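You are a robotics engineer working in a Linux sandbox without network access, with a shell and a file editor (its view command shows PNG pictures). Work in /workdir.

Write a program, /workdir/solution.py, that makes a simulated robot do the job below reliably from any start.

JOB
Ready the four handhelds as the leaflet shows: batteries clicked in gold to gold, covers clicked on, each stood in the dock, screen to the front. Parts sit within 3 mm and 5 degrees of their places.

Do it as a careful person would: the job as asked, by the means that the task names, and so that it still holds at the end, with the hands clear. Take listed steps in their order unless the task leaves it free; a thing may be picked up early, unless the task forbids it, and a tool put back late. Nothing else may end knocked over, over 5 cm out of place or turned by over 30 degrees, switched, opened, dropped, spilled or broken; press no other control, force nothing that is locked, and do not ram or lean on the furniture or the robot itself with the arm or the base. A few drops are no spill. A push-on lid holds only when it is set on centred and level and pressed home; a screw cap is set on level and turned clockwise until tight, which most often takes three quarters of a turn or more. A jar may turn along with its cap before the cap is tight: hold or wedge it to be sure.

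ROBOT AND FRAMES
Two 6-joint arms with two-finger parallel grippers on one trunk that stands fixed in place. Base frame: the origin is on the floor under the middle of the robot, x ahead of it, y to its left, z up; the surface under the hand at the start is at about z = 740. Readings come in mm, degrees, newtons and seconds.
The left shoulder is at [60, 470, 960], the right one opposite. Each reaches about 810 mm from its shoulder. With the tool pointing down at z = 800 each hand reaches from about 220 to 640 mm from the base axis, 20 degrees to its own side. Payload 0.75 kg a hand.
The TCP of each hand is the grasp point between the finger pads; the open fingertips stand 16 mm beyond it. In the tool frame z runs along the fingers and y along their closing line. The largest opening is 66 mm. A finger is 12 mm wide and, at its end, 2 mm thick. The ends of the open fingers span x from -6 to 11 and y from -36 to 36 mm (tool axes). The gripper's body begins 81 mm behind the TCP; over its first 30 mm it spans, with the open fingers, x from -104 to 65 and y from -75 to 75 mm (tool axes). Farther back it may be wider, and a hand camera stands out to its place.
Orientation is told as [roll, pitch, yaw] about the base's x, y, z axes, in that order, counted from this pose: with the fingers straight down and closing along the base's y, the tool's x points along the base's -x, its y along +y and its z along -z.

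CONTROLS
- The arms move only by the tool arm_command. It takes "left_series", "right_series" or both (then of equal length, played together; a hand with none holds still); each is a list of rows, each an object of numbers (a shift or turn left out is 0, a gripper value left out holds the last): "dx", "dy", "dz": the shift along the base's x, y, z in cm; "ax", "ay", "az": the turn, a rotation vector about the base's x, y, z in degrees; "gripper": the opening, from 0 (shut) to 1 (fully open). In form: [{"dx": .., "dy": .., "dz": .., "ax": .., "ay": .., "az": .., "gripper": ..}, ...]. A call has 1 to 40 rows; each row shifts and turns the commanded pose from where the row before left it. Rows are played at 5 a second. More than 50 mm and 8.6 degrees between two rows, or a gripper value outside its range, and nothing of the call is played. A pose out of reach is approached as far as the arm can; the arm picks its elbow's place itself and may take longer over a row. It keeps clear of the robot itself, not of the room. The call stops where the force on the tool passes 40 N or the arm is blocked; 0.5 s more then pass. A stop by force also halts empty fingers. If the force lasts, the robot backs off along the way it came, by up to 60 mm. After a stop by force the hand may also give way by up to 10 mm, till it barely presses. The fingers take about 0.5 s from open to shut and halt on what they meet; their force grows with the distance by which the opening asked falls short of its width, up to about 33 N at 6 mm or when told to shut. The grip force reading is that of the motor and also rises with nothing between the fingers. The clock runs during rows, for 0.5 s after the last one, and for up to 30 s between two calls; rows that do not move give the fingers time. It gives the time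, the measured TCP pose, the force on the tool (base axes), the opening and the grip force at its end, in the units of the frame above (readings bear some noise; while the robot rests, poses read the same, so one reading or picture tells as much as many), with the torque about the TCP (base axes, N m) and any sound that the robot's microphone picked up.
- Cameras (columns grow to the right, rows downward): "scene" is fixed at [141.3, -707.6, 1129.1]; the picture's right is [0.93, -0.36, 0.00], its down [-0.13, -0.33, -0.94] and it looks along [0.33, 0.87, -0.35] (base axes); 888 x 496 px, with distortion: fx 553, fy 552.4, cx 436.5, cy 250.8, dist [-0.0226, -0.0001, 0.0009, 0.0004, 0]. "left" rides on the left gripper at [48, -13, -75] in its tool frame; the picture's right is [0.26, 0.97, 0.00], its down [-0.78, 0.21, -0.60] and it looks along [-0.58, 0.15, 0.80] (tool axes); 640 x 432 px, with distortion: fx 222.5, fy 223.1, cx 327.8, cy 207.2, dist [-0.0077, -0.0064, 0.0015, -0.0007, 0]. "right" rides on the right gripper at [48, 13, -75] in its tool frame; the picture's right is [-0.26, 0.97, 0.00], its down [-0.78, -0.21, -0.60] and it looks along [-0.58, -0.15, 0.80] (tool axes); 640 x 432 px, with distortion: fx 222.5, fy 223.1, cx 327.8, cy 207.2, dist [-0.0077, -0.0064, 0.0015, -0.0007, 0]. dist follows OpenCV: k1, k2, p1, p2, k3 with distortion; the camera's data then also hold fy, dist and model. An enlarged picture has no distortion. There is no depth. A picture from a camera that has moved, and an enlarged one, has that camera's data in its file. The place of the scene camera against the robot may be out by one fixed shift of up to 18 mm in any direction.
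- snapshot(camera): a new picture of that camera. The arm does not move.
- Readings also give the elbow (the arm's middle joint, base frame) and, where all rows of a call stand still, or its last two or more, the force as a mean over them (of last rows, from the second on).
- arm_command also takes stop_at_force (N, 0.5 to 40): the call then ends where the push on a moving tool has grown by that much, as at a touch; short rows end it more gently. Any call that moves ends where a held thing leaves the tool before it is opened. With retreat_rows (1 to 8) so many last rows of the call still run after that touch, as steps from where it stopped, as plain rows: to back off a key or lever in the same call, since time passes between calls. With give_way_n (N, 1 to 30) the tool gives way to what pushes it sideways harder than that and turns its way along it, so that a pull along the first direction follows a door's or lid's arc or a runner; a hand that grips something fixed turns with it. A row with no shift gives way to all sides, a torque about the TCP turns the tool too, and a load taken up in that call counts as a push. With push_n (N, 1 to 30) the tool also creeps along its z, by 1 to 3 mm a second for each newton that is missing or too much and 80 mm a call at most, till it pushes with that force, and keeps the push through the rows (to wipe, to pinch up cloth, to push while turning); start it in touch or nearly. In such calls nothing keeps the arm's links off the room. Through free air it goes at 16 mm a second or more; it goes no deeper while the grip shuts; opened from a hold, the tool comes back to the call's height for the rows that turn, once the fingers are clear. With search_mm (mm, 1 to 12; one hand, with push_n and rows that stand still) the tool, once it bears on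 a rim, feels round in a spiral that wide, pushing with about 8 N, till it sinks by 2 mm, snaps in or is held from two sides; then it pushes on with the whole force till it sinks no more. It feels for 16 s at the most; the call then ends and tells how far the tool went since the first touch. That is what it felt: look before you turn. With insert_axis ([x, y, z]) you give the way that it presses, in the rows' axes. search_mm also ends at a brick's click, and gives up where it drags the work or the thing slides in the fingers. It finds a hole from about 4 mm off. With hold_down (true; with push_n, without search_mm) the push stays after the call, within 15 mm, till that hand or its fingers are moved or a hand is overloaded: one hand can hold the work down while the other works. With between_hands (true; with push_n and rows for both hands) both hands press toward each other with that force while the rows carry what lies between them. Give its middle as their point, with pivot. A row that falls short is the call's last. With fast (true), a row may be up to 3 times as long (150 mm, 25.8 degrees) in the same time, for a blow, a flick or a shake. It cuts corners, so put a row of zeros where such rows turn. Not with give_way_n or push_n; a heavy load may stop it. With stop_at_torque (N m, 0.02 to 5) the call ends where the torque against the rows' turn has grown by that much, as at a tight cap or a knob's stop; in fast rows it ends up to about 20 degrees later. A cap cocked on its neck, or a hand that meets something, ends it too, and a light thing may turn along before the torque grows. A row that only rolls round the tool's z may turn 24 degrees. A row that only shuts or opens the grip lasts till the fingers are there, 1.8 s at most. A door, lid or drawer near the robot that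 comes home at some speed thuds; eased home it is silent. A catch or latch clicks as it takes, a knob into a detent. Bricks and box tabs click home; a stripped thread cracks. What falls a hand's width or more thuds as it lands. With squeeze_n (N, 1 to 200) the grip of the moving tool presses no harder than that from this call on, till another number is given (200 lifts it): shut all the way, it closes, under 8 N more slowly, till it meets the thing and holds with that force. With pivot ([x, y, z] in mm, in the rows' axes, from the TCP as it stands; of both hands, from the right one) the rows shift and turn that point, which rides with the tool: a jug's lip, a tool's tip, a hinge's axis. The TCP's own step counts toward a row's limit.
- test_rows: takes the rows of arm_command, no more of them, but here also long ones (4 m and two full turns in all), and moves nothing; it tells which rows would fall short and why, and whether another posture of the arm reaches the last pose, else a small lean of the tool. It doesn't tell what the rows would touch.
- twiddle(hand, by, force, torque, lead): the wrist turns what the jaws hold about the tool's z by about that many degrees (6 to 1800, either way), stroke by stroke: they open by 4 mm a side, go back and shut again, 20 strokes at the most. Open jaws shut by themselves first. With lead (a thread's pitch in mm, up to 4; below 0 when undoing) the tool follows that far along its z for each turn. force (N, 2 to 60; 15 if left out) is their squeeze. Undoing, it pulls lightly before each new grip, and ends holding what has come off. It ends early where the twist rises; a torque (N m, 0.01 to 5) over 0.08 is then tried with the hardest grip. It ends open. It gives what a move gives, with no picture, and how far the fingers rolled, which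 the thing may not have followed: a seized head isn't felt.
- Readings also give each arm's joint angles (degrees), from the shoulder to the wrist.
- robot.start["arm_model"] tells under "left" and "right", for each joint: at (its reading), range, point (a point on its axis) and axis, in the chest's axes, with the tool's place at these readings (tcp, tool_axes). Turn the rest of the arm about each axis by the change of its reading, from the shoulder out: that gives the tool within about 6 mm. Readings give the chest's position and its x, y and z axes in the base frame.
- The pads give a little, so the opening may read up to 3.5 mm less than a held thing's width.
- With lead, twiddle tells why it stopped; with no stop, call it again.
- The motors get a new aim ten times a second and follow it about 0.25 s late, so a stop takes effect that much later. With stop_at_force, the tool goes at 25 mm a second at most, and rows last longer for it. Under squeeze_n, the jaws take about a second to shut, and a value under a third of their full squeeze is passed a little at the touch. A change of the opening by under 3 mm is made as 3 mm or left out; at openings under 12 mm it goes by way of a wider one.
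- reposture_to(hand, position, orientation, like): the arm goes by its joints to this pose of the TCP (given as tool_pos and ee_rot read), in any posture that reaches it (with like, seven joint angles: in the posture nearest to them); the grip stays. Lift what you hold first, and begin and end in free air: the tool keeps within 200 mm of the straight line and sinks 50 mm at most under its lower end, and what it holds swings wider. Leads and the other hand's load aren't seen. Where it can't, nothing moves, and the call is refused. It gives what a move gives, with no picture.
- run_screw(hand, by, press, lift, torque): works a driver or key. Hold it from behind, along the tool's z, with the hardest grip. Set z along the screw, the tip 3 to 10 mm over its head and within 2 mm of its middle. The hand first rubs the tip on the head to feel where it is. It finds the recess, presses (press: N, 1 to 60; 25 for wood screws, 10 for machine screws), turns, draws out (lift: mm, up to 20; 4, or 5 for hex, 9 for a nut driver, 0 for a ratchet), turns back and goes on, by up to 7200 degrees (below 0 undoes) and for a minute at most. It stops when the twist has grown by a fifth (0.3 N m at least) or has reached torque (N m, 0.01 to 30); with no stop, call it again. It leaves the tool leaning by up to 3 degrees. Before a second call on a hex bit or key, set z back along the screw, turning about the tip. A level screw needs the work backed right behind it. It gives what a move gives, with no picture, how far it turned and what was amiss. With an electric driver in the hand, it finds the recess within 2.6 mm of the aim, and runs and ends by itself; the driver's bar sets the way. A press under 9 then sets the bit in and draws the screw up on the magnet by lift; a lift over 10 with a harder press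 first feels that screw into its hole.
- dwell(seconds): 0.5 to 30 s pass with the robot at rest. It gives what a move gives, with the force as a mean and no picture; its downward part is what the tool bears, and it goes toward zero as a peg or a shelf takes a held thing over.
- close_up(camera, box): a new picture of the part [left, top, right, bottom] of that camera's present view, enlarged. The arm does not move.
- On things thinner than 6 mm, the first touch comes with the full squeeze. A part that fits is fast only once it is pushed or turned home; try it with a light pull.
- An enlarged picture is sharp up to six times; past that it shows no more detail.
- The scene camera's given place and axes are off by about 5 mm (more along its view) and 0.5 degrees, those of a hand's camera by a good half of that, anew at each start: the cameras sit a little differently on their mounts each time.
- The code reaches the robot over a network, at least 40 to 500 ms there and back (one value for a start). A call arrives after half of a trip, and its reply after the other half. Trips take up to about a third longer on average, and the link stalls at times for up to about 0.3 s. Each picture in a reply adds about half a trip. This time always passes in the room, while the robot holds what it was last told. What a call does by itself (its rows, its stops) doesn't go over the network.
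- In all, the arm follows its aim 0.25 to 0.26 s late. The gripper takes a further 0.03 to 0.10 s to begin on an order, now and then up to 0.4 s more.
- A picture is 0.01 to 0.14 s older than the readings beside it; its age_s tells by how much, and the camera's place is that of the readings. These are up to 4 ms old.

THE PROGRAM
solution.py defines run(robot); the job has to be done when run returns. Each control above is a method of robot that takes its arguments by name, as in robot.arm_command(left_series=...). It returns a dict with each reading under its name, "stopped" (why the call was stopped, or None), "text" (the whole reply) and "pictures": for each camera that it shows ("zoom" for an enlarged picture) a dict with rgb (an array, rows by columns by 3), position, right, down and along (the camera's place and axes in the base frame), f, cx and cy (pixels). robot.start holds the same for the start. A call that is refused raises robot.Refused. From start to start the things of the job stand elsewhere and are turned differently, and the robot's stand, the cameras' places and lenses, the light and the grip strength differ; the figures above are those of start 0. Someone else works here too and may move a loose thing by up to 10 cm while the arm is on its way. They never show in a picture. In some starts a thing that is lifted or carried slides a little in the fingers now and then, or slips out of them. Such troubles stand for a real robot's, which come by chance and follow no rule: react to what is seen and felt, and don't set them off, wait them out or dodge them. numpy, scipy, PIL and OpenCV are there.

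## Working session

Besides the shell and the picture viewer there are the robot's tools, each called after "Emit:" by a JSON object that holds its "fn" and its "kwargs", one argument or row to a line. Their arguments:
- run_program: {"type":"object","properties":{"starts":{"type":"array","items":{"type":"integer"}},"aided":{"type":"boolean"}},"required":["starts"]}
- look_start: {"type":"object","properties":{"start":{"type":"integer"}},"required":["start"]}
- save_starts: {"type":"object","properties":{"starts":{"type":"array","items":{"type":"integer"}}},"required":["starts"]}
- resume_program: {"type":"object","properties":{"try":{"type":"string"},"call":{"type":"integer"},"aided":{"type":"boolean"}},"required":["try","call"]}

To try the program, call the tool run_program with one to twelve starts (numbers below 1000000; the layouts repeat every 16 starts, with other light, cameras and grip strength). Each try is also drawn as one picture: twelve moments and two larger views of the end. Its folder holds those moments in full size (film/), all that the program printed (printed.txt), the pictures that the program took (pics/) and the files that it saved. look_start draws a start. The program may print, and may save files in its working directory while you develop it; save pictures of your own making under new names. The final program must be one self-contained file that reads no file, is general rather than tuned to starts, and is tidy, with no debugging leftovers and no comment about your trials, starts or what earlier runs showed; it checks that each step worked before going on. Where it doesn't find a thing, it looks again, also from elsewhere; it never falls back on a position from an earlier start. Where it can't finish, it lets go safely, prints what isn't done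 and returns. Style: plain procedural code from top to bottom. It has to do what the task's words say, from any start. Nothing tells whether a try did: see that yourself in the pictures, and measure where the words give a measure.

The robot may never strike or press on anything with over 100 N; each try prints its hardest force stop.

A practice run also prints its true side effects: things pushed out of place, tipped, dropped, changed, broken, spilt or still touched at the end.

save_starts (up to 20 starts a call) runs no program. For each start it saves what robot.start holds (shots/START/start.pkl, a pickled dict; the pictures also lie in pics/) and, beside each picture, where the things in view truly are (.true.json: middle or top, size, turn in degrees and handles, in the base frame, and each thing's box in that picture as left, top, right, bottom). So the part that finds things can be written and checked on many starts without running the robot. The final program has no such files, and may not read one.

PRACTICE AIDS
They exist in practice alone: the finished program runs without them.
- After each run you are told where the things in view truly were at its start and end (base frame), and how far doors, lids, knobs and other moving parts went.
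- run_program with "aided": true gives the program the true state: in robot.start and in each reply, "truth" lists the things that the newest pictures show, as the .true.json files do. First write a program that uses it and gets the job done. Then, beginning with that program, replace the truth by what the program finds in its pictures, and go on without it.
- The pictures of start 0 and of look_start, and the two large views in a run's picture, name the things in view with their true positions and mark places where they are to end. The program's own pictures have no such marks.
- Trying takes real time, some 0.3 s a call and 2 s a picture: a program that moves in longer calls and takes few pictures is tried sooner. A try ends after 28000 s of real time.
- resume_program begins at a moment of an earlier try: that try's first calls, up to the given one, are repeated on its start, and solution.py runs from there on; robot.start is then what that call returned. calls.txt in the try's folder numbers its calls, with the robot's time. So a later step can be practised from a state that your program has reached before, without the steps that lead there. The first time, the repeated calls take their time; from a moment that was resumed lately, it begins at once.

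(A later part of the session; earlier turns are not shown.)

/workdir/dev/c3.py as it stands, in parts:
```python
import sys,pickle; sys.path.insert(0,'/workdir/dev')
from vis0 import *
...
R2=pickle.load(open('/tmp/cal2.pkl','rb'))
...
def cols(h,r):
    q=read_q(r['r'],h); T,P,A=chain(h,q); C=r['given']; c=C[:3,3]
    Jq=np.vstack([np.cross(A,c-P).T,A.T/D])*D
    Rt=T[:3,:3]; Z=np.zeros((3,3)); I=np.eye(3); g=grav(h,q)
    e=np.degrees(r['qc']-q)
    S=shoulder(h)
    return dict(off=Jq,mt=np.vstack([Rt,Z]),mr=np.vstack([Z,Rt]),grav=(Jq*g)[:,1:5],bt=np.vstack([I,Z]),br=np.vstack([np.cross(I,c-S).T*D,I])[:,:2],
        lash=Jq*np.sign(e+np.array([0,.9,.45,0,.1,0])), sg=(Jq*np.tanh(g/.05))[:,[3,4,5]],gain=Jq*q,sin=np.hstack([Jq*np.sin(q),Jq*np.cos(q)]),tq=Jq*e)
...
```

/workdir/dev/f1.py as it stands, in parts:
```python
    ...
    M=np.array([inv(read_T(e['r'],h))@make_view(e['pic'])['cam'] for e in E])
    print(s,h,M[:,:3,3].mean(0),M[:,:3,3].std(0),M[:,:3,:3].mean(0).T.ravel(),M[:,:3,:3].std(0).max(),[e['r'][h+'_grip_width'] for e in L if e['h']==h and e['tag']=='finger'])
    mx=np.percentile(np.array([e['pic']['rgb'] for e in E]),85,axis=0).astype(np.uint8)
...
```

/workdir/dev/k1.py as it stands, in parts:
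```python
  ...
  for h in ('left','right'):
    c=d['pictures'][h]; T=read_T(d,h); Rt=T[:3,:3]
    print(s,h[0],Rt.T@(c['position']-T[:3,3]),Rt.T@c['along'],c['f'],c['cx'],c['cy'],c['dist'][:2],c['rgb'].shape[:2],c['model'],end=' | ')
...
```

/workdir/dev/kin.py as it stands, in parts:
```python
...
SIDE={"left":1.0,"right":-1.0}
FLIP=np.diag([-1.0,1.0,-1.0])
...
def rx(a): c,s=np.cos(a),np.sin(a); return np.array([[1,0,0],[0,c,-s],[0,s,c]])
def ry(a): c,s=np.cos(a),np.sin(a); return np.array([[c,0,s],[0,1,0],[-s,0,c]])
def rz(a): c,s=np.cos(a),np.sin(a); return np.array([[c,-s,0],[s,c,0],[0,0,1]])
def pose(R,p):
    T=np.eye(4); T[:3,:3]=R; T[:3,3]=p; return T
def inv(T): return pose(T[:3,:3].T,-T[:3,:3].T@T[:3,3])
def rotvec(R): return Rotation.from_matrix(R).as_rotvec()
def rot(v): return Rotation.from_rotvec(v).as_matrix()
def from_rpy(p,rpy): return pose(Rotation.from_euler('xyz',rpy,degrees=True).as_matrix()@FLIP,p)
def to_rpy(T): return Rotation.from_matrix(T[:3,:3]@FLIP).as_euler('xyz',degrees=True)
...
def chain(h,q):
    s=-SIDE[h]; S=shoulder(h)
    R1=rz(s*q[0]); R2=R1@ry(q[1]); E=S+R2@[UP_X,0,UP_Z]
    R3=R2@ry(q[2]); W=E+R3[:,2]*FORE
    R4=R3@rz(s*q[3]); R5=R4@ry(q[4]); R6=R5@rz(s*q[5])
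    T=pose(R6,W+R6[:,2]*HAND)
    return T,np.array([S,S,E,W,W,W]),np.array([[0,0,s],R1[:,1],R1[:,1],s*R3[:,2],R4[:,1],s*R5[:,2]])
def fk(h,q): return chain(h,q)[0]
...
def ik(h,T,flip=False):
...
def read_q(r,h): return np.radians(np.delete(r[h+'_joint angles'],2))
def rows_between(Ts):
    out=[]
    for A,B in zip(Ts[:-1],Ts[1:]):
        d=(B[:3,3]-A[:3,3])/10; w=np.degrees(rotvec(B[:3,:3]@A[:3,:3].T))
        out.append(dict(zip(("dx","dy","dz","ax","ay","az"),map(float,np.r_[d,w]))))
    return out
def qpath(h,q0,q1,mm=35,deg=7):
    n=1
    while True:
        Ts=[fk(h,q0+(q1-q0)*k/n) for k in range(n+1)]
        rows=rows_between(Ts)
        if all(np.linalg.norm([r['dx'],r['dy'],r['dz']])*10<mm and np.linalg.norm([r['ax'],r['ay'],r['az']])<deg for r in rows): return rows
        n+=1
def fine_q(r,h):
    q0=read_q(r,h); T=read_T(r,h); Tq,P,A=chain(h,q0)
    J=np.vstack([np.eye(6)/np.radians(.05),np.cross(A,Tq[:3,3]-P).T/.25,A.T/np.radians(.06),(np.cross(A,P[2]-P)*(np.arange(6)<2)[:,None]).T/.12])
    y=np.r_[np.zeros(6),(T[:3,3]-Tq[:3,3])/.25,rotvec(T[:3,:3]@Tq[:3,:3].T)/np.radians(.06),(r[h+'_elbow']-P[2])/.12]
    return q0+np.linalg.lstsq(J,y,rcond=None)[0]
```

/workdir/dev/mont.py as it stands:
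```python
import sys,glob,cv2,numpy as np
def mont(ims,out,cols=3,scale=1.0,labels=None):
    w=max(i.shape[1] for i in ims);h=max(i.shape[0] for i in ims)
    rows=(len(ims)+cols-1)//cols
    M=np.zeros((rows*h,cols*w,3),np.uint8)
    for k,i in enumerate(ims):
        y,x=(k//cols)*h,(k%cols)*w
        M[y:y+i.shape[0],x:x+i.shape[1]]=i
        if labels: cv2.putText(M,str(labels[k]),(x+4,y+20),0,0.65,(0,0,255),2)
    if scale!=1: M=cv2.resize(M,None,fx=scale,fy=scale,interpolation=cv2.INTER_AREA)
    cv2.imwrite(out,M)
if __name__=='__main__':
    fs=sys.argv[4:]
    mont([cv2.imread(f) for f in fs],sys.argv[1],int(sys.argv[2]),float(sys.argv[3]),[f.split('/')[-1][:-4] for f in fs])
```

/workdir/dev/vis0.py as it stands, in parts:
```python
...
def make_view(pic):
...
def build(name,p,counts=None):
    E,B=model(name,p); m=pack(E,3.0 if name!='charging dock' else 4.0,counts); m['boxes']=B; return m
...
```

```bash
cd /workdir; cat > dev/c4.py <<'E'
import sys,pickle; sys.path.insert(0,'/workdir/dev')
src=open('/workdir/dev/c3.py').read().split("for s in R2:")[0]; exec(src)
out={}
for s in R2:
  for h in ('left','right'):
    res=[r for r in R2[s] if r['h']==h]
    Y=np.array([np.r_[r['C'][:3,3]-r['given'][:3,3],rotvec(r['C'][:3,:3]@r['given'][:3,:3].T)/D] for r in res]); Cs=[cols(h,r) for r in res]
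    sc=np.array([1,1,1,D,D,D]); Ws=[np.linalg.cholesky(np.linalg.inv(np.linalg.inv(r['info']*np.outer(sc,sc))+np.diag([.3,.3,.3,.05,.05,.05])**2)).T for r in res]
    keys=['off','mt','mr','bt','grav']
    As=[np.hstack([c[k] for k in keys]) for c in Cs]; A=np.vstack([W@a for W,a in zip(Ws,As)]); y=np.concatenate([W@y for W,y in zip(Ws,Y)])
    pr=np.concatenate([[1/dict(mr=.3,mt=4).get(k,3)]*Cs[0][k].shape[1] for k in keys])
    x=np.linalg.lstsq(np.vstack([A,np.diag(pr)]),np.r_[y,0*pr],rcond=None)[0]
    G=inv(fk(h,read_q(res[0]['r'],h)))@res[0]['given']
    M=pose(rot(x[9:12]*D)@G[:3,:3],G[:3,3]+x[6:9])
    out[s,h]=dict(off=x[:6]*D,sag=np.r_[0,x[15:19],0]*D,base=x[12:15],mount=M)
    print(s,h,M[:3,3])
pickle.dump(out,open('/workdir/dev/truecal.pkl','wb'))
E
python3 dev/c4.py
cat > dev/exp.py <<'E'
import sys,pickle; sys.path.insert(0,'/workdir/dev')
from vis0 import *
np.set_printoptions(precision=1,suppress=True,linewidth=220)
D=np.pi/180
CAL={}; CMD={}; LAST={}; LOG=[]
def setcal(s):
    C=pickle.load(open('/workdir/dev/truecal.pkl','rb'))
    for h in SIDE: CAL[h]=C[s,h]
def grav(h,q):
    T,P,A=chain(h,q); W=P[3];E=P[2];S=P[0]
    ms=[(0.8,(S+E)/2,1),(0.75,(E+W)/2,2),(0.75,W+T[:3,:3]@[-10,0,85],5)]
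    return np.array([sum(m*9.81e-3*np.cross(c-P[j],[0,0,-1])@A[j] for m,c,l in ms if l>=j) for j in range(6)])
def tool_at(h,q):
    c=CAL[h]; T=fk(h,q+c['off']+c['sag']*grav(h,q)); T[:3,3]+=c['base']; return T
def solve(h,T):
    c=CAL[h]; T=T.copy(); T[:3,3]-=c['base']; q=ik(h,T); return q-c['off']-c['sag']*grav(h,q)
def tool(p,yaw,pitch=0,roll=0): return pose(rz(yaw*D)@ry(pitch*D)@rx(roll*D)@FLIP,p)
def note(r):
    LAST.update(r)
    extra=[l for l in r['text'].split('\n') if not l.startswith(('time','left_','right_','chest','left joints','right joints'))]
    if extra or r['stopped']: print('   >>',r['stopped'],extra)
    return r
def now(h): return tool_at(h,fine_q(LAST,h))
def err(h,T):
    N=now(h); return np.r_[N[:3,3]-T[:3,3],rotvec(N[:3,:3]@T[:3,:3].T)/D]
def jump(robot,h,T):
    q=solve(h,T); Tc=fk(h,q); CMD[h]=q
    return note(robot.reposture_to(hand=h,position=list(Tc[:3,3]),orientation=list(to_rpy(Tc)),like=list(np.insert(q/D,2,0))))
def qgo(robot,h,q,mm=35,wait=0,grip=None,**kw):
    rows=qpath(h,CMD[h],q,mm)+[{} for _ in range(wait)]; CMD[h]=q
    if grip is not None: rows[0]['gripper']=grip/66
    return note(robot.arm_command(**{h+'_series':rows},**kw))
def grip(robot,h,w,**kw): return note(robot.arm_command(**{h+'_series':[{'gripper':w/66},{}]},**kw))
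def up(T,z,x=0,y=0): T=T.copy(); T[:3,3]+=[x,y,z]; return T
def cgo(robot,h,T,**kw): return qgo(robot,h,CMD[h]+solve(h,T)-fine_q(LAST,h),**kw)
def zoom(robot,h,box=(160,20,480,236)):
    r=robot.close_up(camera=h,box=list(box)); LOG.append(dict(h=h,pic=r['pictures']['zoom'],q=fine_q(LAST,h),w=LAST[h+'_grip_width'],truth=r.get('truth'))); return r
def save(): pickle.dump(LOG,open('log.pkl','wb'))
E
cat > solution.py <<'E'
import sys; sys.path.insert(0,'/workdir/dev')
from exp import *
def run(robot):
    setcal(2); h='left'; rng=np.random.default_rng(0)
    jump(robot,h,tool([330,200,900],0))
    for k in range(10):
        p=np.r_[rng.uniform(270,400),rng.uniform(0,300),810]; T=tool(p,rng.uniform(-30,30))
        qgo(robot,h,solve(h,up(T,60))); print('target',p,err(h,up(T,60)))
        for z in ((30,12,9,6,3,0) if k%2 else (30,12,12,12,12,0)):
            cgo(robot,h,up(T,z)); print('   ',z,err(h,up(T,z)),(CMD[h]-fine_q(LAST,h))/D)
E
```

```text
2 left [ 48.97 -11.45 -79.51]
2 right [ 42.34  12.42 -68.45]
9 left [ 46.76 -10.02 -72.2 ]
9 right [ 46.95  10.41 -75.63]
27 left [ 43.78 -12.63 -76.57]
27 right [ 47.81  11.02 -75.71]
```

Emit:
{"fn": "run_program", "kwargs": {
  "starts": [2]
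}}

```text
start 2: the program ran to its end; ended at 68 s after 71 calls; force stops 0; side effects: none; picture: runs/008_start2/film.png
truly, at the start (base frame, mm): charging dock middle [557.0, 74.0, 771.0], turned -105.0 degrees; handheld middle [312.0, 230.0, 750.0], turned -82.0 degrees; handheld middle [296.0, 121.0, 750.0], turned -97.0 degrees; handheld middle [316.0, 12.0, 750.0], turned -88.0 degrees; handheld middle [313.0, -87.0, 750.0], turned -75.0 degrees; battery middle [335.0, 373.0, 747.0], turned -39.0 degrees; battery cover middle [298.0, -198.0, 746.0], turned 151.0 degrees; battery middle [454.0, 377.0, 747.0], turned -169.0 degrees; battery cover middle [415.0, -373.0, 746.0], turned -97.0 degrees; battery middle [546.0, 374.0, 747.0], turned 61.0 degrees; battery cover middle [532.0, -185.0, 746.0], turned -54.0 degrees; battery middle [374.0, 520.0, 747.0], turned 91.0 degrees; battery cover middle [392.0, -266.0, 746.0], turned -100.0 degrees
truly, at the end (base frame, mm): charging dock middle [557.0, 74.0, 771.0], turned -105.0 degrees; handheld middle [312.0, 230.0, 750.0], turned -82.0 degrees; handheld middle [365.0, 89.0, 750.0], turned -97.0 degrees; handheld middle [316.0, 12.0, 750.0], turned -88.0 degrees; handheld middle [313.0, -87.0, 750.0], turned -75.0 degrees; battery middle [335.0, 373.0, 747.0], turned -39.0 degrees; battery cover middle [298.0, -198.0, 746.0], turned 151.0 degrees; battery middle [454.0, 377.0, 747.0], turned -169.0 degrees; battery cover middle [415.0, -373.0, 746.0], turned -97.0 degrees; battery middle [546.0, 374.0, 747.0], turned 61.0 degrees; battery cover middle [532.0, -185.0, 746.0], turned -54.0 degrees; battery middle [374.0, 520.0, 747.0], turned 91.0 degrees; battery cover middle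 [392.0, -266.0, 746.0], turned -100.0 degrees; leaflet middle [804.0, 3.0, 873.0], turned -80.0 degrees
2 -0.1  0.4]
    0 [ 2.3 -3.3  7.2 -0.7 -0.5  0.2] [ 0.4 -0.4 -0.3 -0.1 -0.4  0.2]
target [292.8 259.  810. ] [-1.8  2.9 -8.8  0.7  0.9  0. ]
    30 [ 2.8 -1.1  6.2 -0.4 -0.6  0. ] [ 0.4 -0.4 -0.1 -0.   0.1  0.4]
    12 [ 0.1  0.7  1.2 -0.1  0.   0.2] [ 0.5 -0.1 -0.2 -0.2 -0.1  0.5]
    9 [ 0.7  0.4  0.   0.  -0.1 -0.2] [ 0.6 -0.1 -0.1 -0.  -0.   0.6]
    6 [-0.5 -1.1  0.2  0.  -0.2 -0.2] [ 0.3 -0.1 -0.1  0.2  0.   0.4]
    3 [-2.  -1.   0.1 -0.1  0.1  0.1] [ 0.   0.  -0.3 -0.1  0.1  0.2]
    0 [-1.1  0.2 -0.3  0.2  0.1 -0. ] [-0.1 -0.  -0.4 -0.  -0.1  0.1]
target [309.  126.8 810. ] [-2.4  5.6 -8.4  0.7  0.6  0.6]
    30 [ 2.2 -1.6  2.9 -0.3 -0.2  0. ] [ 0.3 -0.3 -0.7 -0.1  0.4 -0.3]
    12 [ 0.5 -0.7  2.  -0.3 -0.2 -0.2] [ 0.3 -0.  -0.7 -0.1  0.5 -0. ]
    12 [-0.4  0.7 -0.4  0.2  0.2 -0.2] [ 0.4 -0.1 -0.7 -0.2  0.3  0.3]
    12 [-1.2  0.9 -1.4  0.4  0.3 -0.3] [ 0.3 -0.3 -0.7 -0.2  0.   0.5]
    12 [-0.6 -0.3 -1.5  0.   0.1 -0.1] [ 0.2 -0.5 -0.8 -0.2  0.1  0.6]
    0 [ 1.6 -3.1  3.4 -0.5 -0.4  0.3] [ 0.2 -0.3 -0.3 -0.2  0.1  0.3]
target [286.2 201.2 810. ] [-0.3  0.6 -8.   1.   1.  -0.6]
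    30 [ 0.5  0.3  8.1 -0.5 -0.5  0.3] [ 0.2 -0.2  0.3 -0.1 -0.8  0.5]
    12 [ 0.6  0.   1.  -0.3 -0.2  0.2] [ 0.2  0.1  0.1 -0.1 -0.5  0.3]
    9 [-0.1  0.6 -2.   0.1  0.1  0.3] [ 0.3 -0.2  0.  -0.1 -0.3  0.1]
    6 [ 0.4 -0.2 -0.4 -0.1 -0.1  0.2] [ 0.3 -0.3  0.1 -0.1 -0.2 -0.1]
    3 [ 0.4 -0.4 -0.  -0.1 -0.1  0.1] [ 0.3 -0.3  0.  -0.1  0.  -0.3]
    0 [-0.6  0.5 -0.2  0.3  0.2 -0.2] [ 0.3 -0.4  0.1 -0.1 -0.3 -0.1]
target [350.  115.1 810. ] [-4.   6.1 -8.1  1.1  0.8 -0.3]
    30 [ 2.9 -3.5  4.3 -0.5 -0.4 -0. ] [ 0.1 -0.2 -0.4  0.  -0.1  0.4]
    12 [ 0.6 -0.8 -0.3 -0.1 -0.   0.3] [ 0.1 -0.4 -0.2 -0.  -0.   0.2]
    12 [ 0.3 -0.1 -1.8 -0.1 -0.1  0.2] [ 0.1 -0.5 -0.4 -0.   0.4 -0. ]
    12 [-0.5  2.  -1.9  0.5  0.1  0.1] [ 0.1 -0.7 -0.6  0.2  0.3 -0.2]
    12 [-1.7  1.9 -1.3  0.5  0.5 -0.1] [ 0.2 -0.8 -0.6  0.1 -0.2 -0.1]
    0 [ 2.  -3.   4.  -0.6 -0.4 -0.1] [ 0.1 -0.5 -0.2  0.1 -0.2  0.1]
target [397.5 205.7 810. ] [ -3.9   1.2 -11.6   0.8   1.2   0.3]
    30 [ 0.8 -2.1  9.7 -0.6 -0.6 -0.4] [-0.3 -0.2 -0.1 -0.2 -0.4 -0. ]
    12 [-0.6  0.4  0.1 -0.2 -0.1 -0.3] [-0.2  0.  -0.4 -0.3 -0.1  0.3]
    9 [ 0.   1.  -1.4  0.2 -0.2 -0.1] [-0.2 -0.  -0.7 -0.   0.2  0.2]
    6 [-1.2  1.5 -1.5  0.3  0.1 -0. ] [-0.3 -0.1 -0.9  0.2  0.2  0.1]
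    3 [-1.6  1.2 -1.6  0.3  0.6  0.2] [-0.2 -0.3 -0.9  0.  -0.2  0.1]
    0 [ 0.4 -0.7 -0.5 -0.1  0.1  0.1] [-0.2 -0.5 -0.6 -0.1 -0.4  0.1]
```

```bash
cd /workdir; cat >> dev/exp.py <<'E'
def build_all(): return {n:build(n,PAR[n]) for n in PAR}
MODEL=build_all()
def cam(h): return now(h)@CAL[h]['mount']
def see(robot,h,name,Tw,box=(160,20,480,236),**kw):
    r=zoom(robot,h,box); v=make_view(r['pictures']['zoom']); C=cam(h)
    T,n,nv,md=fit(v,MODEL[name],inv(C)@Tw,**kw); print('   fit',name,n,nv,'%.2f'%md,(C@T)[:3,3],to_rpy(C@T@pose(FLIP,[0,0,0])))
    return C@T,v
def obj(x,y,z,yaw): return pose(rz(yaw*D),[x,y,z])
def descend(robot,h,T,zs=(30,12,8,4,0),**kw):
    for z in zs:
        cgo(robot,h,up(T,z),**kw)
    print('   at',err(h,up(T,zs[-1])),LAST[h+'_force'])
def hold(O,y=0,z=0,flip=False,pitch=0):
    """tool pose that grips object O across its x axis; tool x along -y of object (camera on the -y side) unless flip"""
    return O@pose(rz((-90 if flip else 90)*D)@ry(pitch*D)@FLIP,[0,y,z])
E
cat > solution.py <<'E'
import sys; sys.path.insert(0,'/workdir/dev')
from exp import *
def run(robot):
    setcal(2); h='left'
    B=obj(335,373,747,-39); H=obj(312,230,750,-82)
    G=hold(B,0,14+1.0)
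    jump(robot,h,up(G,70)); grip(robot,h,52)
    B2,v=see(robot,h,'battery',B)
    descend(robot,h,G,(30,12))
    B2,v=see(robot,h,'battery',B)
    descend(robot,h,G,(8,4,0))
    B2,v=see(robot,h,'battery',B)
    r=grip(robot,h,0); print(r['left_grip_width'],r['left_finger_force'],err(h,G))
    B2,v=see(robot,h,'battery',B)
    qgo(robot,h,solve(h,up(G,60)))
    rel=inv(G)@B
    B2,v=see(robot,h,'battery',now(h)@rel); rel=inv(now(h))@B2; print('rel',rel[:3,3],to_rpy(rel))
    S=H@obj(0,6.2,10-5.1+7,0); P=S@inv(rel)
    qgo(robot,h,solve(h,up(P,50)))
    see(robot,h,'handheld',H)
    descend(robot,h,P,(30,16,13,10))
    see(robot,h,'handheld',H); see(robot,h,'battery',now(h)@rel)
    zoom(robot,h,(0,0,640,432))
    robot.close_up(camera='scene',box=[300,150,600,320])
    save()
E
```

```text
(no output)
```

Emit:
{"fn": "run_program", "kwargs": {
  "starts": [2]
}}

```text
start 2: the program ran to its end; ended at 16 s after 24 calls; force stops 0; side effects: hh cell0 is still touched; picture: runs/009_start2/film.png
truly, at the start (base frame, mm): charging dock middle [557.0, 74.0, 771.0], turned -105.0 degrees; handheld middle [312.0, 230.0, 750.0], turned -82.0 degrees; handheld middle [296.0, 121.0, 750.0], turned -97.0 degrees; handheld middle [316.0, 12.0, 750.0], turned -88.0 degrees; handheld middle [313.0, -87.0, 750.0], turned -75.0 degrees; battery middle [335.0, 373.0, 747.0], turned -39.0 degrees; battery cover middle [298.0, -198.0, 746.0], turned 151.0 degrees; battery middle [454.0, 377.0, 747.0], turned -169.0 degrees; battery cover middle [415.0, -373.0, 746.0], turned -97.0 degrees; battery middle [546.0, 374.0, 747.0], turned 61.0 degrees; battery cover middle [532.0, -185.0, 746.0], turned -54.0 degrees; battery middle [374.0, 520.0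, 747.0], turned 91.0 degrees; battery cover middle [392.0, -266.0, 746.0], turned -100.0 degrees
truly, at the end (base frame, mm): charging dock middle [557.0, 74.0, 771.0], turned -105.0 degrees; handheld middle [312.0, 230.0, 750.0], turned -82.0 degrees; handheld middle [296.0, 121.0, 750.0], turned -97.0 degrees; handheld middle [316.0, 12.0, 750.0], turned -88.0 degrees; handheld middle [313.0, -87.0, 750.0], turned -75.0 degrees; battery middle [318.0, 230.0, 773.0], turned -82.0 degrees; battery cover middle [298.0, -198.0, 746.0], turned 151.0 degrees; battery middle [454.0, 377.0, 747.0], turned -169.0 degrees; battery cover middle [415.0, -373.0, 746.0], turned -97.0 degrees; battery middle [546.0, 374.0, 747.0], turned 61.0 degrees; battery cover middle [532.0, -185.0, 746.0], turned -54.0 degrees; battery middle [374.0, 520.0, 747.0], turned 91.0 degrees; battery cover middle [392.0, -266.0, 746.0], turned -100.0 degrees
   fit battery 115 122 0.21 [334.1 374.3 747.2] [  0.    1.3 -39.3]
   at [ 1.3 -0.6 -0.5 -0.3 -0.3  0.3] [-0.6, -0.5, 1.4]
   fit battery 116 122 0.23 [334.  374.7 747.2] [  0.1  -0.1 -39.3]
   at [-0.5  0.1 -0.3 -0.   0.1  0.6] [-0.1, -0.8, 1.6]
   fit battery 116 122 0.27 [333.8 374.4 746.9] [  0.1  -0.2 -39.4]
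35.0 26.9 [-0.6  0.1 -0.5  0.   0.1  0.4]
   fit battery 112 122 0.30 [333.5 374.4 746.8] [ -0.   -0.1 -39.4]
   fit battery 112 122 0.34 [326.3 377.5 797.1] [ -0.4   1.  -40. ]
rel [-0.6  1.6 14.8] [-0.1 -0.3 90.9]
   fit handheld 96 210 0.18 [312.1 231.1 752.7] [  2.   -0.3 -81.1]
   at [-0.  -0.3  0.9 -0.  -0.2 -0.1] [1.0, -0.8, 2.0]
   fit handheld 47 140 0.12 [311.9 230.3 750.2] [ -0.5  -0.2 -81.6]
   fit battery 104 122 0.34 [318.1 230.5 773. ] [  0.1  -0.1 -82. ]
```

```bash
cd /workdir; python3 dev/mont.py /tmp/a.png 3 0.8 $(ls runs/009_start2/pics/*_zoom.png | sed -n '3p;4p;6p;7p;9p;10p'); cat runs/009_start2/calls.txt | cut -c1-150; ls runs/009_start2
```

```text
1 1.9 s reposture_to
2 3.1 s arm_command
3 3.2 s close_up
4 4.1 s arm_command
5 4.9 s arm_command
6 5.0 s close_up
7 5.9 s arm_command
8 6.7 s arm_command
9 7.5 s arm_command
10 7.6 s close_up
11 8.9 s arm_command
12 9.0 s close_up
13 10.1 s arm_command
14 10.2 s close_up
15 12.3 s arm_command
16 12.4 s close_up
17 13.3 s arm_command
18 14.1 s arm_command
19 14.9 s arm_command
20 15.7 s arm_command
21 15.8 s close_up
22 16.0 s close_up
23 16.1 s close_up
24 16.3 s close_up
calls.txt
film
film.png
log.pkl
pics
printed.txt
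solution.py
```

View /tmp/a.png

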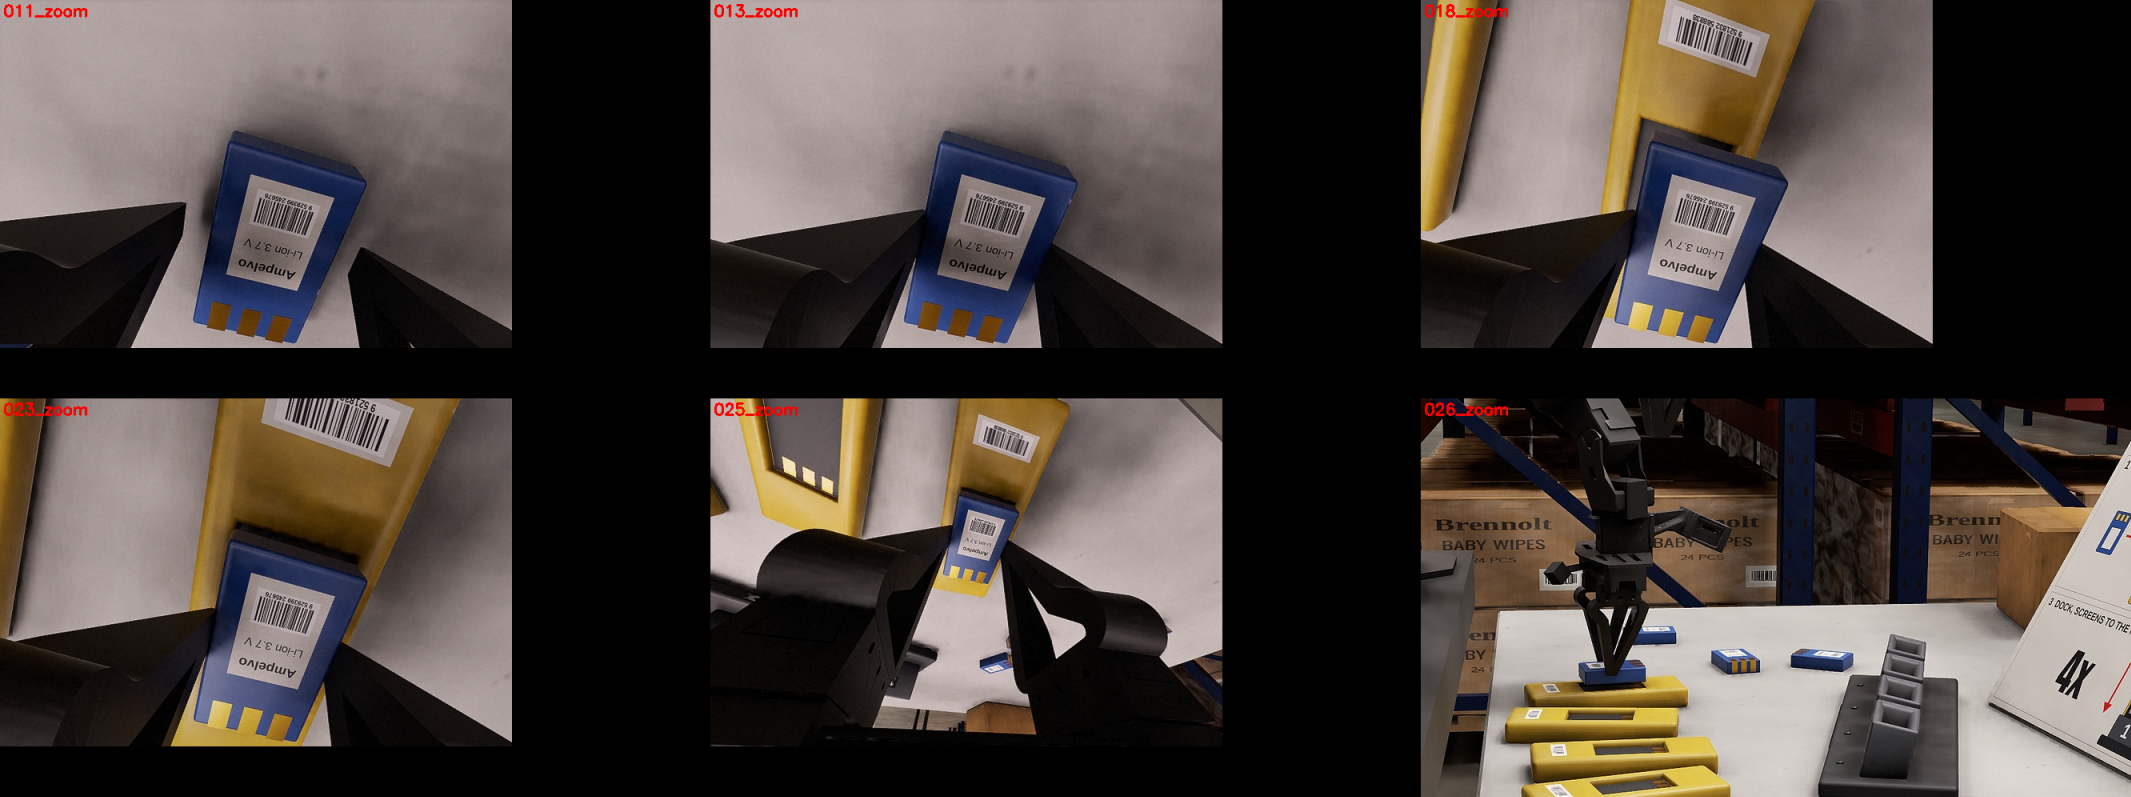

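```bash
cd /workdir; cat > solution.py <<'E'
import sys; sys.path.insert(0,'/workdir/dev')
from exp import *
def run(robot):
    setcal(2); h='left'; LAST.update(robot.start)
    H=obj(312,230.3,750,-81.8)
    rel=from_rpy([-0.6,1.6,14.8],[-0.1,-0.3,90.9])
    S=H@obj(0,6.2,10-5.1+7,0); P=S@inv(rel)
    jump(robot,h,up(P,45))
    for off in ((4,0),(0,4),(-3,0),(0,-3),(2,0),(0,2),(0,0)):
        Pk=H@obj(off[0],6.2+off[1],11.9,0)@inv(rel); print('offset',off)
        qgo(robot,h,solve(h,up(Pk,40)))
        descend(robot,h,Pk,(25,14,11,8))
        B,v=see(robot,h,'battery',now(h)@rel); rel=inv(now(h))@B
        print('    in bay frame',(inv(S)@now(h)@rel)[:3,3])
        for k in range(5):
            qgo(robot,h,solve(h,up(tool_at(h,CMD[h]),-4)))
            print('    ',(inv(S)@now(h)@rel)[:3,3],err(h,Pk)[3:],LAST['left_force'])
        B,v=see(robot,h,'battery',now(h)@rel); print('    seen',(inv(S)@B)[:3,3])
    for f in (5,10,15,20,25,30):
        r=note(robot.arm_command(left_series=[{}]*10,push_n=f))
        print(f,'    ',(inv(S)@now(h)@rel)[:3,3],err(h,Pk)[3:],LAST['left_force'],r['time'])
        B,v=see(robot,h,'battery',now(h)@rel); print('    seen',(inv(S)@B)[:3,3])
    save()
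E
```

```text
(no output)
```

Emit:
{"fn": "resume_program", "kwargs": {
  "try": "runs/009_start2",
  "call": 15
}}

```text
start 2: the program ran to its end; ended at 90 s after 97 calls; force stops 0; side effects: hh unit0 is still touched; hh cell0 is still touched; picture: runs/010_start2/film.png
truly, at the start (base frame, mm): charging dock middle [557.0, 74.0, 771.0], turned -105.0 degrees; handheld middle [312.0, 230.0, 750.0], turned -82.0 degrees; handheld middle [296.0, 121.0, 750.0], turned -97.0 degrees; handheld middle [316.0, 12.0, 750.0], turned -88.0 degrees; handheld middle [313.0, -87.0, 750.0], turned -75.0 degrees; battery middle [335.0, 373.0, 747.0], turned -39.0 degrees; battery cover middle [298.0, -198.0, 746.0], turned 151.0 degrees; battery middle [454.0, 377.0, 747.0], turned -169.0 degrees; battery cover middle [415.0, -373.0, 746.0], turned -97.0 degrees; battery middle [546.0, 374.0, 747.0], turned 61.0 degrees; battery cover middle [532.0, -185.0, 746.0], turned -54.0 degrees; battery middle [374.0, 520.0, 747.0], turned 91.0 degrees; battery cover middle [392.0, -266.0, 746.0], turned -100.0 degrees
truly, at the end (base frame, mm): charging dock middle [557.0, 74.0, 771.0], turned -105.0 degrees; handheld middle [313.0, 226.0, 750.0], turned -82.0 degrees; handheld middle [296.0, 121.0, 750.0], turned -97.0 degrees; handheld middle [316.0, 12.0, 750.0], turned -88.0 degrees; handheld middle [313.0, -87.0, 750.0], turned -75.0 degrees; battery middle [319.0, 227.0, 762.0], turned -82.0 degrees; battery cover middle [298.0, -198.0, 746.0], turned 151.0 degrees; battery middle [454.0, 377.0, 747.0], turned -169.0 degrees; battery cover middle [415.0, -373.0, 746.0], turned -97.0 degrees; battery middle [546.0, 374.0, 747.0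], turned 61.0 degrees; battery cover middle [532.0, -185.0, 746.0], turned -54.0 degrees; battery middle [374.0, 520.0, 747.0], turned 91.0 degrees; battery cover middle [392.0, -266.0, 746.0], turned -100.0 degrees
0.9, -1.6, 0.4]
   fit battery 111 121 0.31 [321.4 227.4 771.4] [ -0.1  -0.3 -81.5]
    in bay frame [4.2 2.7 9.5]
     [4.1 2.6 4.1] [-0.5 -0.6  0.4] [1.1, -1.2, 0.5]
     [3.7 2.  0.9] [-0.5 -0.6  0.4] [0.8, 0.7, 1.1]
     [3.9 2.2 0.6] [-0.6 -0.6  0.3] [-0.6, 0.6, 12.5]
     [3.9 2.9 0.1] [-0.6 -0.8  0.3] [-4.0, 2.6, 22.6]
     [4.9 3.7 0. ] [-0.9 -1.   0.3] [-6.1, 4.2, 29.8]
   fit battery 109 122 0.36 [322.6 226.9 761.8] [ -0.2  -0.5 -81.7]
    seen [ 4.9  3.8 -0.1]
offset (0, 2)
   at [ 1.8 -0.3  1.1 -0.2 -0.2 -0.1] [1.8, -1.2, 1.1]
   fit battery 113 122 0.32 [321.9 231.1 771. ] [ -0.4  -0.1 -81.9]
    in bay frame [0.6 3.7 9.1]
     [-0.1  3.6  4.2] [-0.1 -0.1 -0.1] [0.9, -0.1, -0.4]
     [-0.7  3.1  0.9] [-0.2 -0.1 -0.1] [1.8, -0.2, 0.9]
     [0.  3.6 0.6] [-0.4 -0.3 -0.1] [-1.0, 2.4, 10.2]
     [0.9 3.5 0.2] [-0.5 -0.4 -0.3] [-4.5, 5.2, 21.8]
     [1.6 4.  0.2] [-0.6 -0.6 -0.2] [-6.8, 6.8, 31.3]
   fit battery 112 122 0.35 [322.4 230.3 762. ] [ -0.3  -0.5 -82.1]
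    seen [1.5 4.1 0.1]
offset (0, 0)
   at [-0.3 -0.1 -0.2 -0.2 -0.2 -0.1] [0.6, -0.3, 0.6]
   fit battery 112 122 0.30 [317.9 231.1 769.6] [  0.   -0.3 -81.9]
    in bay frame [ 0.1 -0.3  7.7]
     [-0.1 -1.2  2.6] [ 0.  -0.1 -0.1] [-0.2, 1.0, -0.3]
     [-1.1 -1.7  0.7] [ 0.3  0.  -0. ] [-1.5, 3.1, 7.5]
     [ 0.1 -0.7  0.5] [ 0.  -0.3 -0.1] [-4.5, 5.4, 19.9]
     [ 1.5 -0.2  0.1] [-0.2 -0.5 -0.1] [-7.9, 8.2, 27.0]
     [2.1 0.4 0.1] [-0.3 -0.7 -0.1] [-8.3, 9.9, 36.0]
   fit battery 111 122 0.32 [318.9 229.3 761.7] [ -0.2  -0.3 -82. ]
    seen [ 2.   0.5 -0.2]
5      [ 0.5 -1.2  0.4] [ 0.2 -0.2  0.1] [0.4, 2.2, 5.0] 76.3
   fit battery 112 122 0.36 [317.1 230.6 762.1] [ -0.3   0.1 -81.8]
    seen [ 0.5 -1.1  0.2]
10      [ 1.  -1.   0.4] [ 0.1 -0.3  0. ] [-1.3, 3.4, 8.9] 79.1
   fit battery 110 122 0.35 [317.4 230.1 762.1] [ -0.3  -0.  -81.9]
    seen [ 1.  -0.9  0.2]
15      [ 1.4 -0.7  0.4] [ 0.  -0.4 -0. ] [-3.0, 5.5, 15.5] 81.8
   fit battery 110 122 0.33 [317.7 229.8 762. ] [ -0.2  -0.  -82. ]
    seen [ 1.3 -0.6  0.1]
20      [ 2.2 -0.3  0.3] [-0.2 -0.5 -0. ] [-3.9, 5.1, 19.3] 84.6
   fit battery 108 122 0.31 [318.3 229.1 761.9] [ -0.2  -0.2 -82. ]
    seen [ 2.1 -0.2  0. ]
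25      [ 2.4 -0.2  0.3] [-0.2 -0.6 -0. ] [-4.4, 6.7, 24.0] 87.4
   fit battery 110 122 0.33 [318.5 228.9 761.9] [ -0.1  -0.2 -82. ]
    seen [ 2.3  0.  -0. ]
30      [2.9 0.3 0.4] [-0.3 -0.7 -0.1] [-7.3, 8.1, 28.4] 90.2
   fit battery 107 122 0.32 [319.  228.5 762.1] [ -0.2  -0.4 -82. ]
    seen [2.8 0.5 0.2]
```

```bash
cd /workdir; cat runs/010_start2/printed.txt | grep -v "fit battery" | head -60; ls runs/010_start2/pics | tail -3;  python3 dev/mont.py /tmp/a.png 3 0.7 $(ls runs/010_start2/pics/*_zoom.png | tail -20 | sed -n '1p;2p;4p;6p;8p;20p')
```

```text
offset (4, 0)
   at [ 2.1 -2.5  1.7 -0.5 -0.3 -0.4] [0.2, -1.3, 2.5]
    in bay frame [ 6.9  1.5 10. ]
     [6.5 1.6 6.2] [-0.5 -0.3 -0.4] [1.6, -0.7, 1.5]
     [7.  1.4 5.3] [-0.5 -0.4 -0.4] [-1.6, 1.8, 12.3]
     [7.1 2.2 4.4] [-0.6 -0.5 -0.3] [-1.8, 4.1, 21.3]
     [7.9 2.3 3.2] [-0.7 -0.6 -0.4] [-4.5, 5.7, 24.3]
     [9.  3.1 1.4] [-1.  -0.9 -0.3] [-6.3, 6.7, 29.7]
    seen [8.9 2.5 4.6]
offset (0, 4)
   at [-2.1  0.3 -1.2  0.1  0.3  0.1] [-0.8, 0.3, 1.9]
    in bay frame [-0.5  1.4 10.1]
     [0.3 1.5 7.2] [-0.1  0.4  0.2] [-0.4, 0.1, 2.6]
     [1.  1.8 3.8] [-0.2  0.3  0.2] [-1.1, 0.3, 2.6]
     [1.3 1.8 1.3] [-0.3  0.2  0.2] [-2.5, 0.9, 6.2]
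   >> None ['heard: snap']
     [1.3 2.1 0.3] [-0.3  0.2  0.2] [-3.5, 2.8, 19.0]
     [1.3 2.2 0.2] [-0.3  0.1  0.2] [-4.4, 2.9, 27.6]
    seen [1.4 1.8 0.9]
offset (-3, 0)
   >> None ['heard: pop']
   at [-0.3 -0.3  0.6  0.   0.   0.2] [1.5, -1.2, 1.8]
    in bay frame [-2.6 -0.9  9.1]
     [-2.7 -1.   4.9] [0.1 0.1 0.2] [0.8, -1.4, 2.6]
     [-2.5 -1.5  1.9] [0.1 0.1 0.2] [-0.5, 0.4, 4.5]
   >> None ['heard: snap']
     [-2.2 -0.8  1.4] [-0.   0.   0.1] [-4.2, 5.5, 14.8]
     [-1.   0.1  0.9] [-0.3 -0.2  0.1] [-4.5, 5.1, 21.1]
     [-0.3  0.6  0.7] [-0.5 -0.4 -0.1] [-7.7, 7.4, 28.4]
    seen [-0.4  1.   0.4]
offset (0, -3)
   at [-0.6  0.7 -0.1  0.2  0.   0.3] [1.2, -0.3, 0.0]
    in bay frame [-0.9 -3.2  7.5]
     [-1.  -3.1  3.6] [0.2 0.  0.2] [0.6, -0.7, -0.9]
     [-0.8 -2.9  1.2] [ 0.1 -0.1  0.1] [1.0, 0.5, 8.8]
     [ 0.  -2.4  1.1] [-0.1 -0.3  0.1] [-1.3, 3.4, 15.5]
     [ 1.2 -1.5  1. ] [-0.4 -0.5  0.1] [-5.4, 6.5, 25.4]
     [ 2.7 -1.1  0.5] [-0.7 -0.8  0. ] [-8.9, 8.6, 32.2]
    seen [ 2.6 -1.   0.2]
offset (2, 0)
   at [ 2.8 -1.7  1.8 -0.5 -0.6  0.4] [0.9, -1.6, 0.4]
    in bay frame [4.2 2.7 9.5]
     [4.1 2.6 4.1] [-0.5 -0.6  0.4] [1.1, -1.2, 0.5]
     [3.7 2.  0.9] [-0.5 -0.6  0.4] [0.8, 0.7, 1.1]
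     [3.9 2.2 0.6] [-0.6 -0.6  0.3] [-0.6, 0.6, 12.5]
     [3.9 2.9 0.1] [-0.6 -0.8  0.3] [-4.0, 2.6, 22.6]
     [4.9 3.7 0. ] [-0.9 -1.   0.3] [-6.1, 4.2, 29.8]
    seen [ 4.9  3.8 -0.1]
offset (0, 2)
   at [ 1.8 -0.3  1.1 -0.2 -0.2 -0.1] [1.8, -1.2, 1.1]
    in bay frame [0.6 3.7 9.1]
     [-0.1  3.6  4.2] [-0.1 -0.1 -0.1] [0.9, -0.1, -0.4]
     [-0.7  3.1  0.9] [-0.2 -0.1 -0.1] [1.8, -0.2, 0.9]
     [0.  3.6 0.6] [-0.4 -0.3 -0.1] [-1.0, 2.4, 10.2]
     [0.9 3.5 0.2] [-0.5 -0.4 -0.3] [-4.5, 5.2, 21.8]
     [1.6 4.  0.2] [-0.6 -0.6 -0.2] [-6.8, 6.8, 31.3]
    seen [1.5 4.1 0.1]
offset (0, 0)
   at [-0.3 -0.1 -0.2 -0.2 -0.2 -0.1] [0.6, -0.3, 0.6]
    in bay frame [ 0.1 -0.3  7.7]
127_zoom.png
129_zoom.json
129_zoom.png
```

View /tmp/a.png

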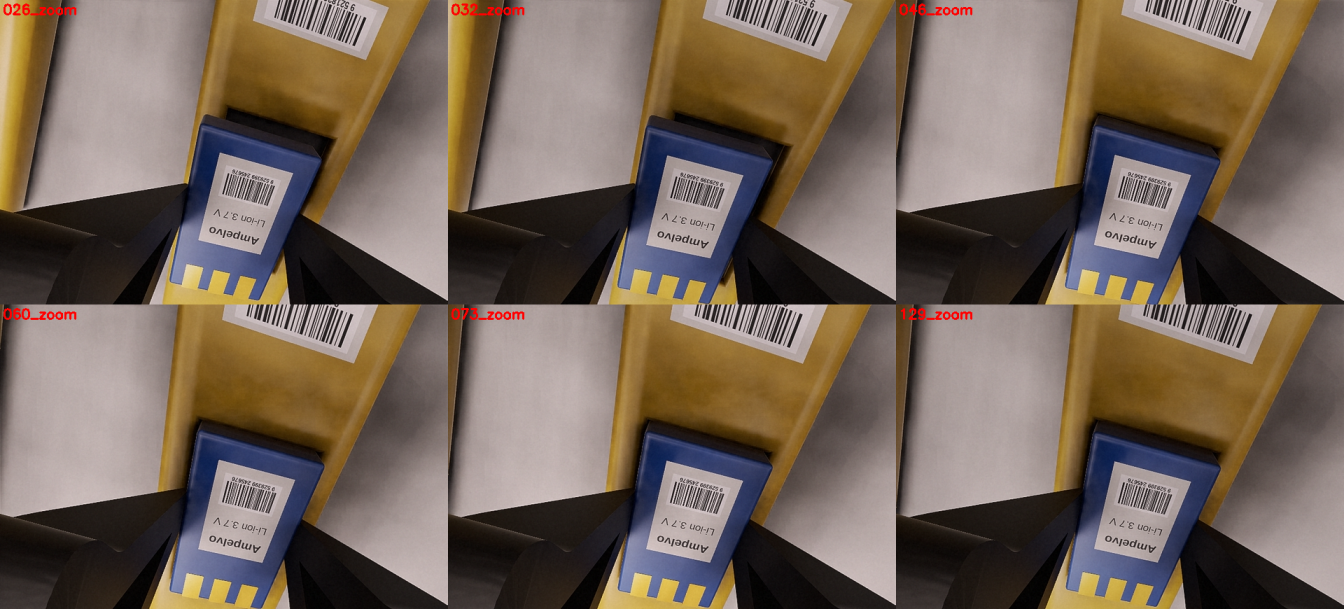

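```bash
cd /workdir; cat > solution.py <<'E'
import sys; sys.path.insert(0,'/workdir/dev')
from exp import *
def run(robot):
    setcal(2); rng=np.random.default_rng(int(robot.start['left_tool_pos'][0]*10)); L=[]
    for h in ('left','right'):
        s=SIDE[h]
        jump(robot,h,tool([330,250*s,900],0))
        for k in range(5):
            p=np.r_[rng.uniform(270,400),rng.uniform(-50,300)*s,880]; T=tool(p,rng.uniform(-30,30))
            qgo(robot,h,solve(h,up(T,40))); L.append((h,CMD[h].copy(),fine_q(LAST,h),'far'))
            qgo(robot,h,solve(h,T)); L.append((h,CMD[h].copy(),fine_q(LAST,h),'down')); q0=CMD[h].copy()
            for i in range(14):
                a=rng.choice([.3,.8,1.5]); q=CMD[h]+(rng.normal(size=6)*a*[.6,1,1,.7,1,1])*D-0.3*(CMD[h]-q0)
                qgo(robot,h,q); L.append((h,CMD[h].copy(),fine_q(LAST,h),'rand'))
            for i in range(4):
                Ts=[fk(h,CMD[h])]+[fk(h,q0+np.array([.5,1.4,1,.6,.8,.8])*D*a) for a in (1,-.85,.7,-.55,.4,-.25,.1,0)]
                note(robot.arm_command(**{h+'_series':rows_between(Ts)})); CMD[h]=q0.copy(); L.append((h,CMD[h].copy(),fine_q(LAST,h),'dither'))
                qgo(robot,h,q0+rng.normal(size=6)*D); L.append((h,CMD[h].copy(),fine_q(LAST,h),'rand'))
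        jump(robot,h,tool([330,450*s,950],0))
    pickle.dump(L,open('log.pkl','wb'))
E
```

```text
(no output)
```

Emit:
{"fn": "run_program", "kwargs": {
  "starts": [2,9]
}}

```text
start 2: the program crashed; ended at 181 s after 164 calls; force stops 0; side effects: none; picture: runs/011_start2/film.png
truly, at the start (base frame, mm): charging dock middle [557.0, 74.0, 771.0], turned -105.0 degrees; handheld middle [312.0, 230.0, 750.0], turned -82.0 degrees; handheld middle [296.0, 121.0, 750.0], turned -97.0 degrees; handheld middle [316.0, 12.0, 750.0], turned -88.0 degrees; handheld middle [313.0, -87.0, 750.0], turned -75.0 degrees; battery middle [335.0, 373.0, 747.0], turned -39.0 degrees; battery cover middle [298.0, -198.0, 746.0], turned 151.0 degrees; battery middle [454.0, 377.0, 747.0], turned -169.0 degrees; battery cover middle [415.0, -373.0, 746.0], turned -97.0 degrees; battery middle [546.0, 374.0, 747.0], turned 61.0 degrees; battery cover middle [532.0, -185.0, 746.0], turned -54.0 degrees; battery middle [374.0, 520.0, 747.0], turned 91.0 degrees; battery cover middle [392.0, -266.0, 746.0], turned -100.0 degrees
truly, at the end (base frame, mm): charging dock middle [557.0, 74.0, 771.0], turned -105.0 degrees; handheld middle [312.0, 230.0, 750.0], turned -82.0 degrees; handheld middle [296.0, 121.0, 750.0], turned -97.0 degrees; handheld middle [316.0, 12.0, 750.0], turned -88.0 degrees; handheld middle [313.0, -87.0, 750.0], turned -75.0 degrees; battery middle [335.0, 373.0, 747.0], turned -39.0 degrees; battery cover middle [298.0, -198.0, 746.0], turned 151.0 degrees; battery middle [454.0, 377.0, 747.0], turned -169.0 degrees; battery cover middle [415.0, -373.0, 746.0], turned -97.0 degrees; battery middle [546.0, 374.0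, 747.0], turned 61.0 degrees; battery cover middle [532.0, -185.0, 746.0], turned -54.0 degrees; battery middle [374.0, 520.0, 747.0], turned 91.0 degrees; battery cover middle [392.0, -266.0, 746.0], turned -100.0 degrees; leaflet middle [804.0, 3.0, 873.0], turned -80.0 degrees
   >> None ['left hand out of reach, approached as far as the arm can: row 9 (row 9: the arm would meet the other arm; short by 11.0 mm and 1.0 degrees)']
Traceback (most recent call last):
  File "solution.py", line 17, in run
    note(robot.arm_command(**{h+'_series':rows_between(Ts)})); CMD[h]=q0.copy(); L.append((h,CMD[h].copy(),fine_q(LAST,h),'dither'))
         ~~~~~~~~~~~~~~~~~^^^^^^^^^^^^^^^^^^^^^^^^^^^^^^^^^^
Refused: row 1 steps farther than a row can; nothing moved

start 9: the program crashed; ended at 133 s after 90 calls; force stops 0; side effects: none; picture: runs/011_start9/film.png
truly, at the start (base frame, mm): charging dock middle [513.0, -15.0, 771.0], turned -83.0 degrees; handheld middle [318.0, 117.0, 750.0], turned -101.0 degrees; handheld middle [343.0, 23.0, 750.0], turned -88.0 degrees; handheld middle [307.0, -63.0, 750.0], turned -99.0 degrees; handheld middle [303.0, -180.0, 750.0], turned -101.0 degrees; battery middle [255.0, 221.0, 747.0], turned 172.0 degrees; battery cover middle [302.0, -280.0, 746.0], turned 83.0 degrees; battery middle [369.0, 221.0, 747.0], turned 167.0 degrees; battery cover middle [282.0, -401.0, 746.0], turned -56.0 degrees; battery middle [514.0, 273.0, 747.0], turned -63.0 degrees; battery cover middle [556.0, -276.0, 746.0], turned -164.0 degrees; battery middle [380.0, 355.0, 747.0], turned 99.0 degrees; battery cover middle [510.0, -433.0, 746.0], turned -85.0 degrees
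truly, at the end (base frame, mm): charging dock middle [513.0, -15.0, 771.0], turned -83.0 degrees; handheld middle [318.0, 117.0, 750.0], turned -101.0 degrees; handheld middle [343.0, 23.0, 750.0], turned -88.0 degrees; handheld middle [307.0, -63.0, 750.0], turned -99.0 degrees; handheld middle [303.0, -180.0, 750.0], turned -101.0 degrees; battery middle [255.0, 221.0, 747.0], turned 172.0 degrees; battery cover middle [302.0, -280.0, 746.0], turned 83.0 degrees; battery middle [369.0, 221.0, 747.0], turned 167.0 degrees; battery cover middle [282.0, -401.0, 746.0], turned -56.0 degrees; battery middle [514.0, 273.0, 747.0], turned -63.0 degrees; battery cover middle [556.0, -276.0, 746.0], turned -164.0 degrees; battery middle [380.0, 355.0, 747.0], turned 99.0 degrees; battery cover middle [510.0, -433.0, 746.0], turned -85.0 degrees
Traceback (most recent call last):
  File "solution.py", line 17, in run
    note(robot.arm_command(**{h+'_series':rows_between(Ts)})); CMD[h]=q0.copy(); L.append((h,CMD[h].copy(),fine_q(LAST,h),'dither'))
         ~~~~~~~~~~~~~~~~~^^^^^^^^^^^^^^^^^^^^^^^^^^^^^^^^^^
Refused: row 1 steps farther than a row can; nothing moved
```

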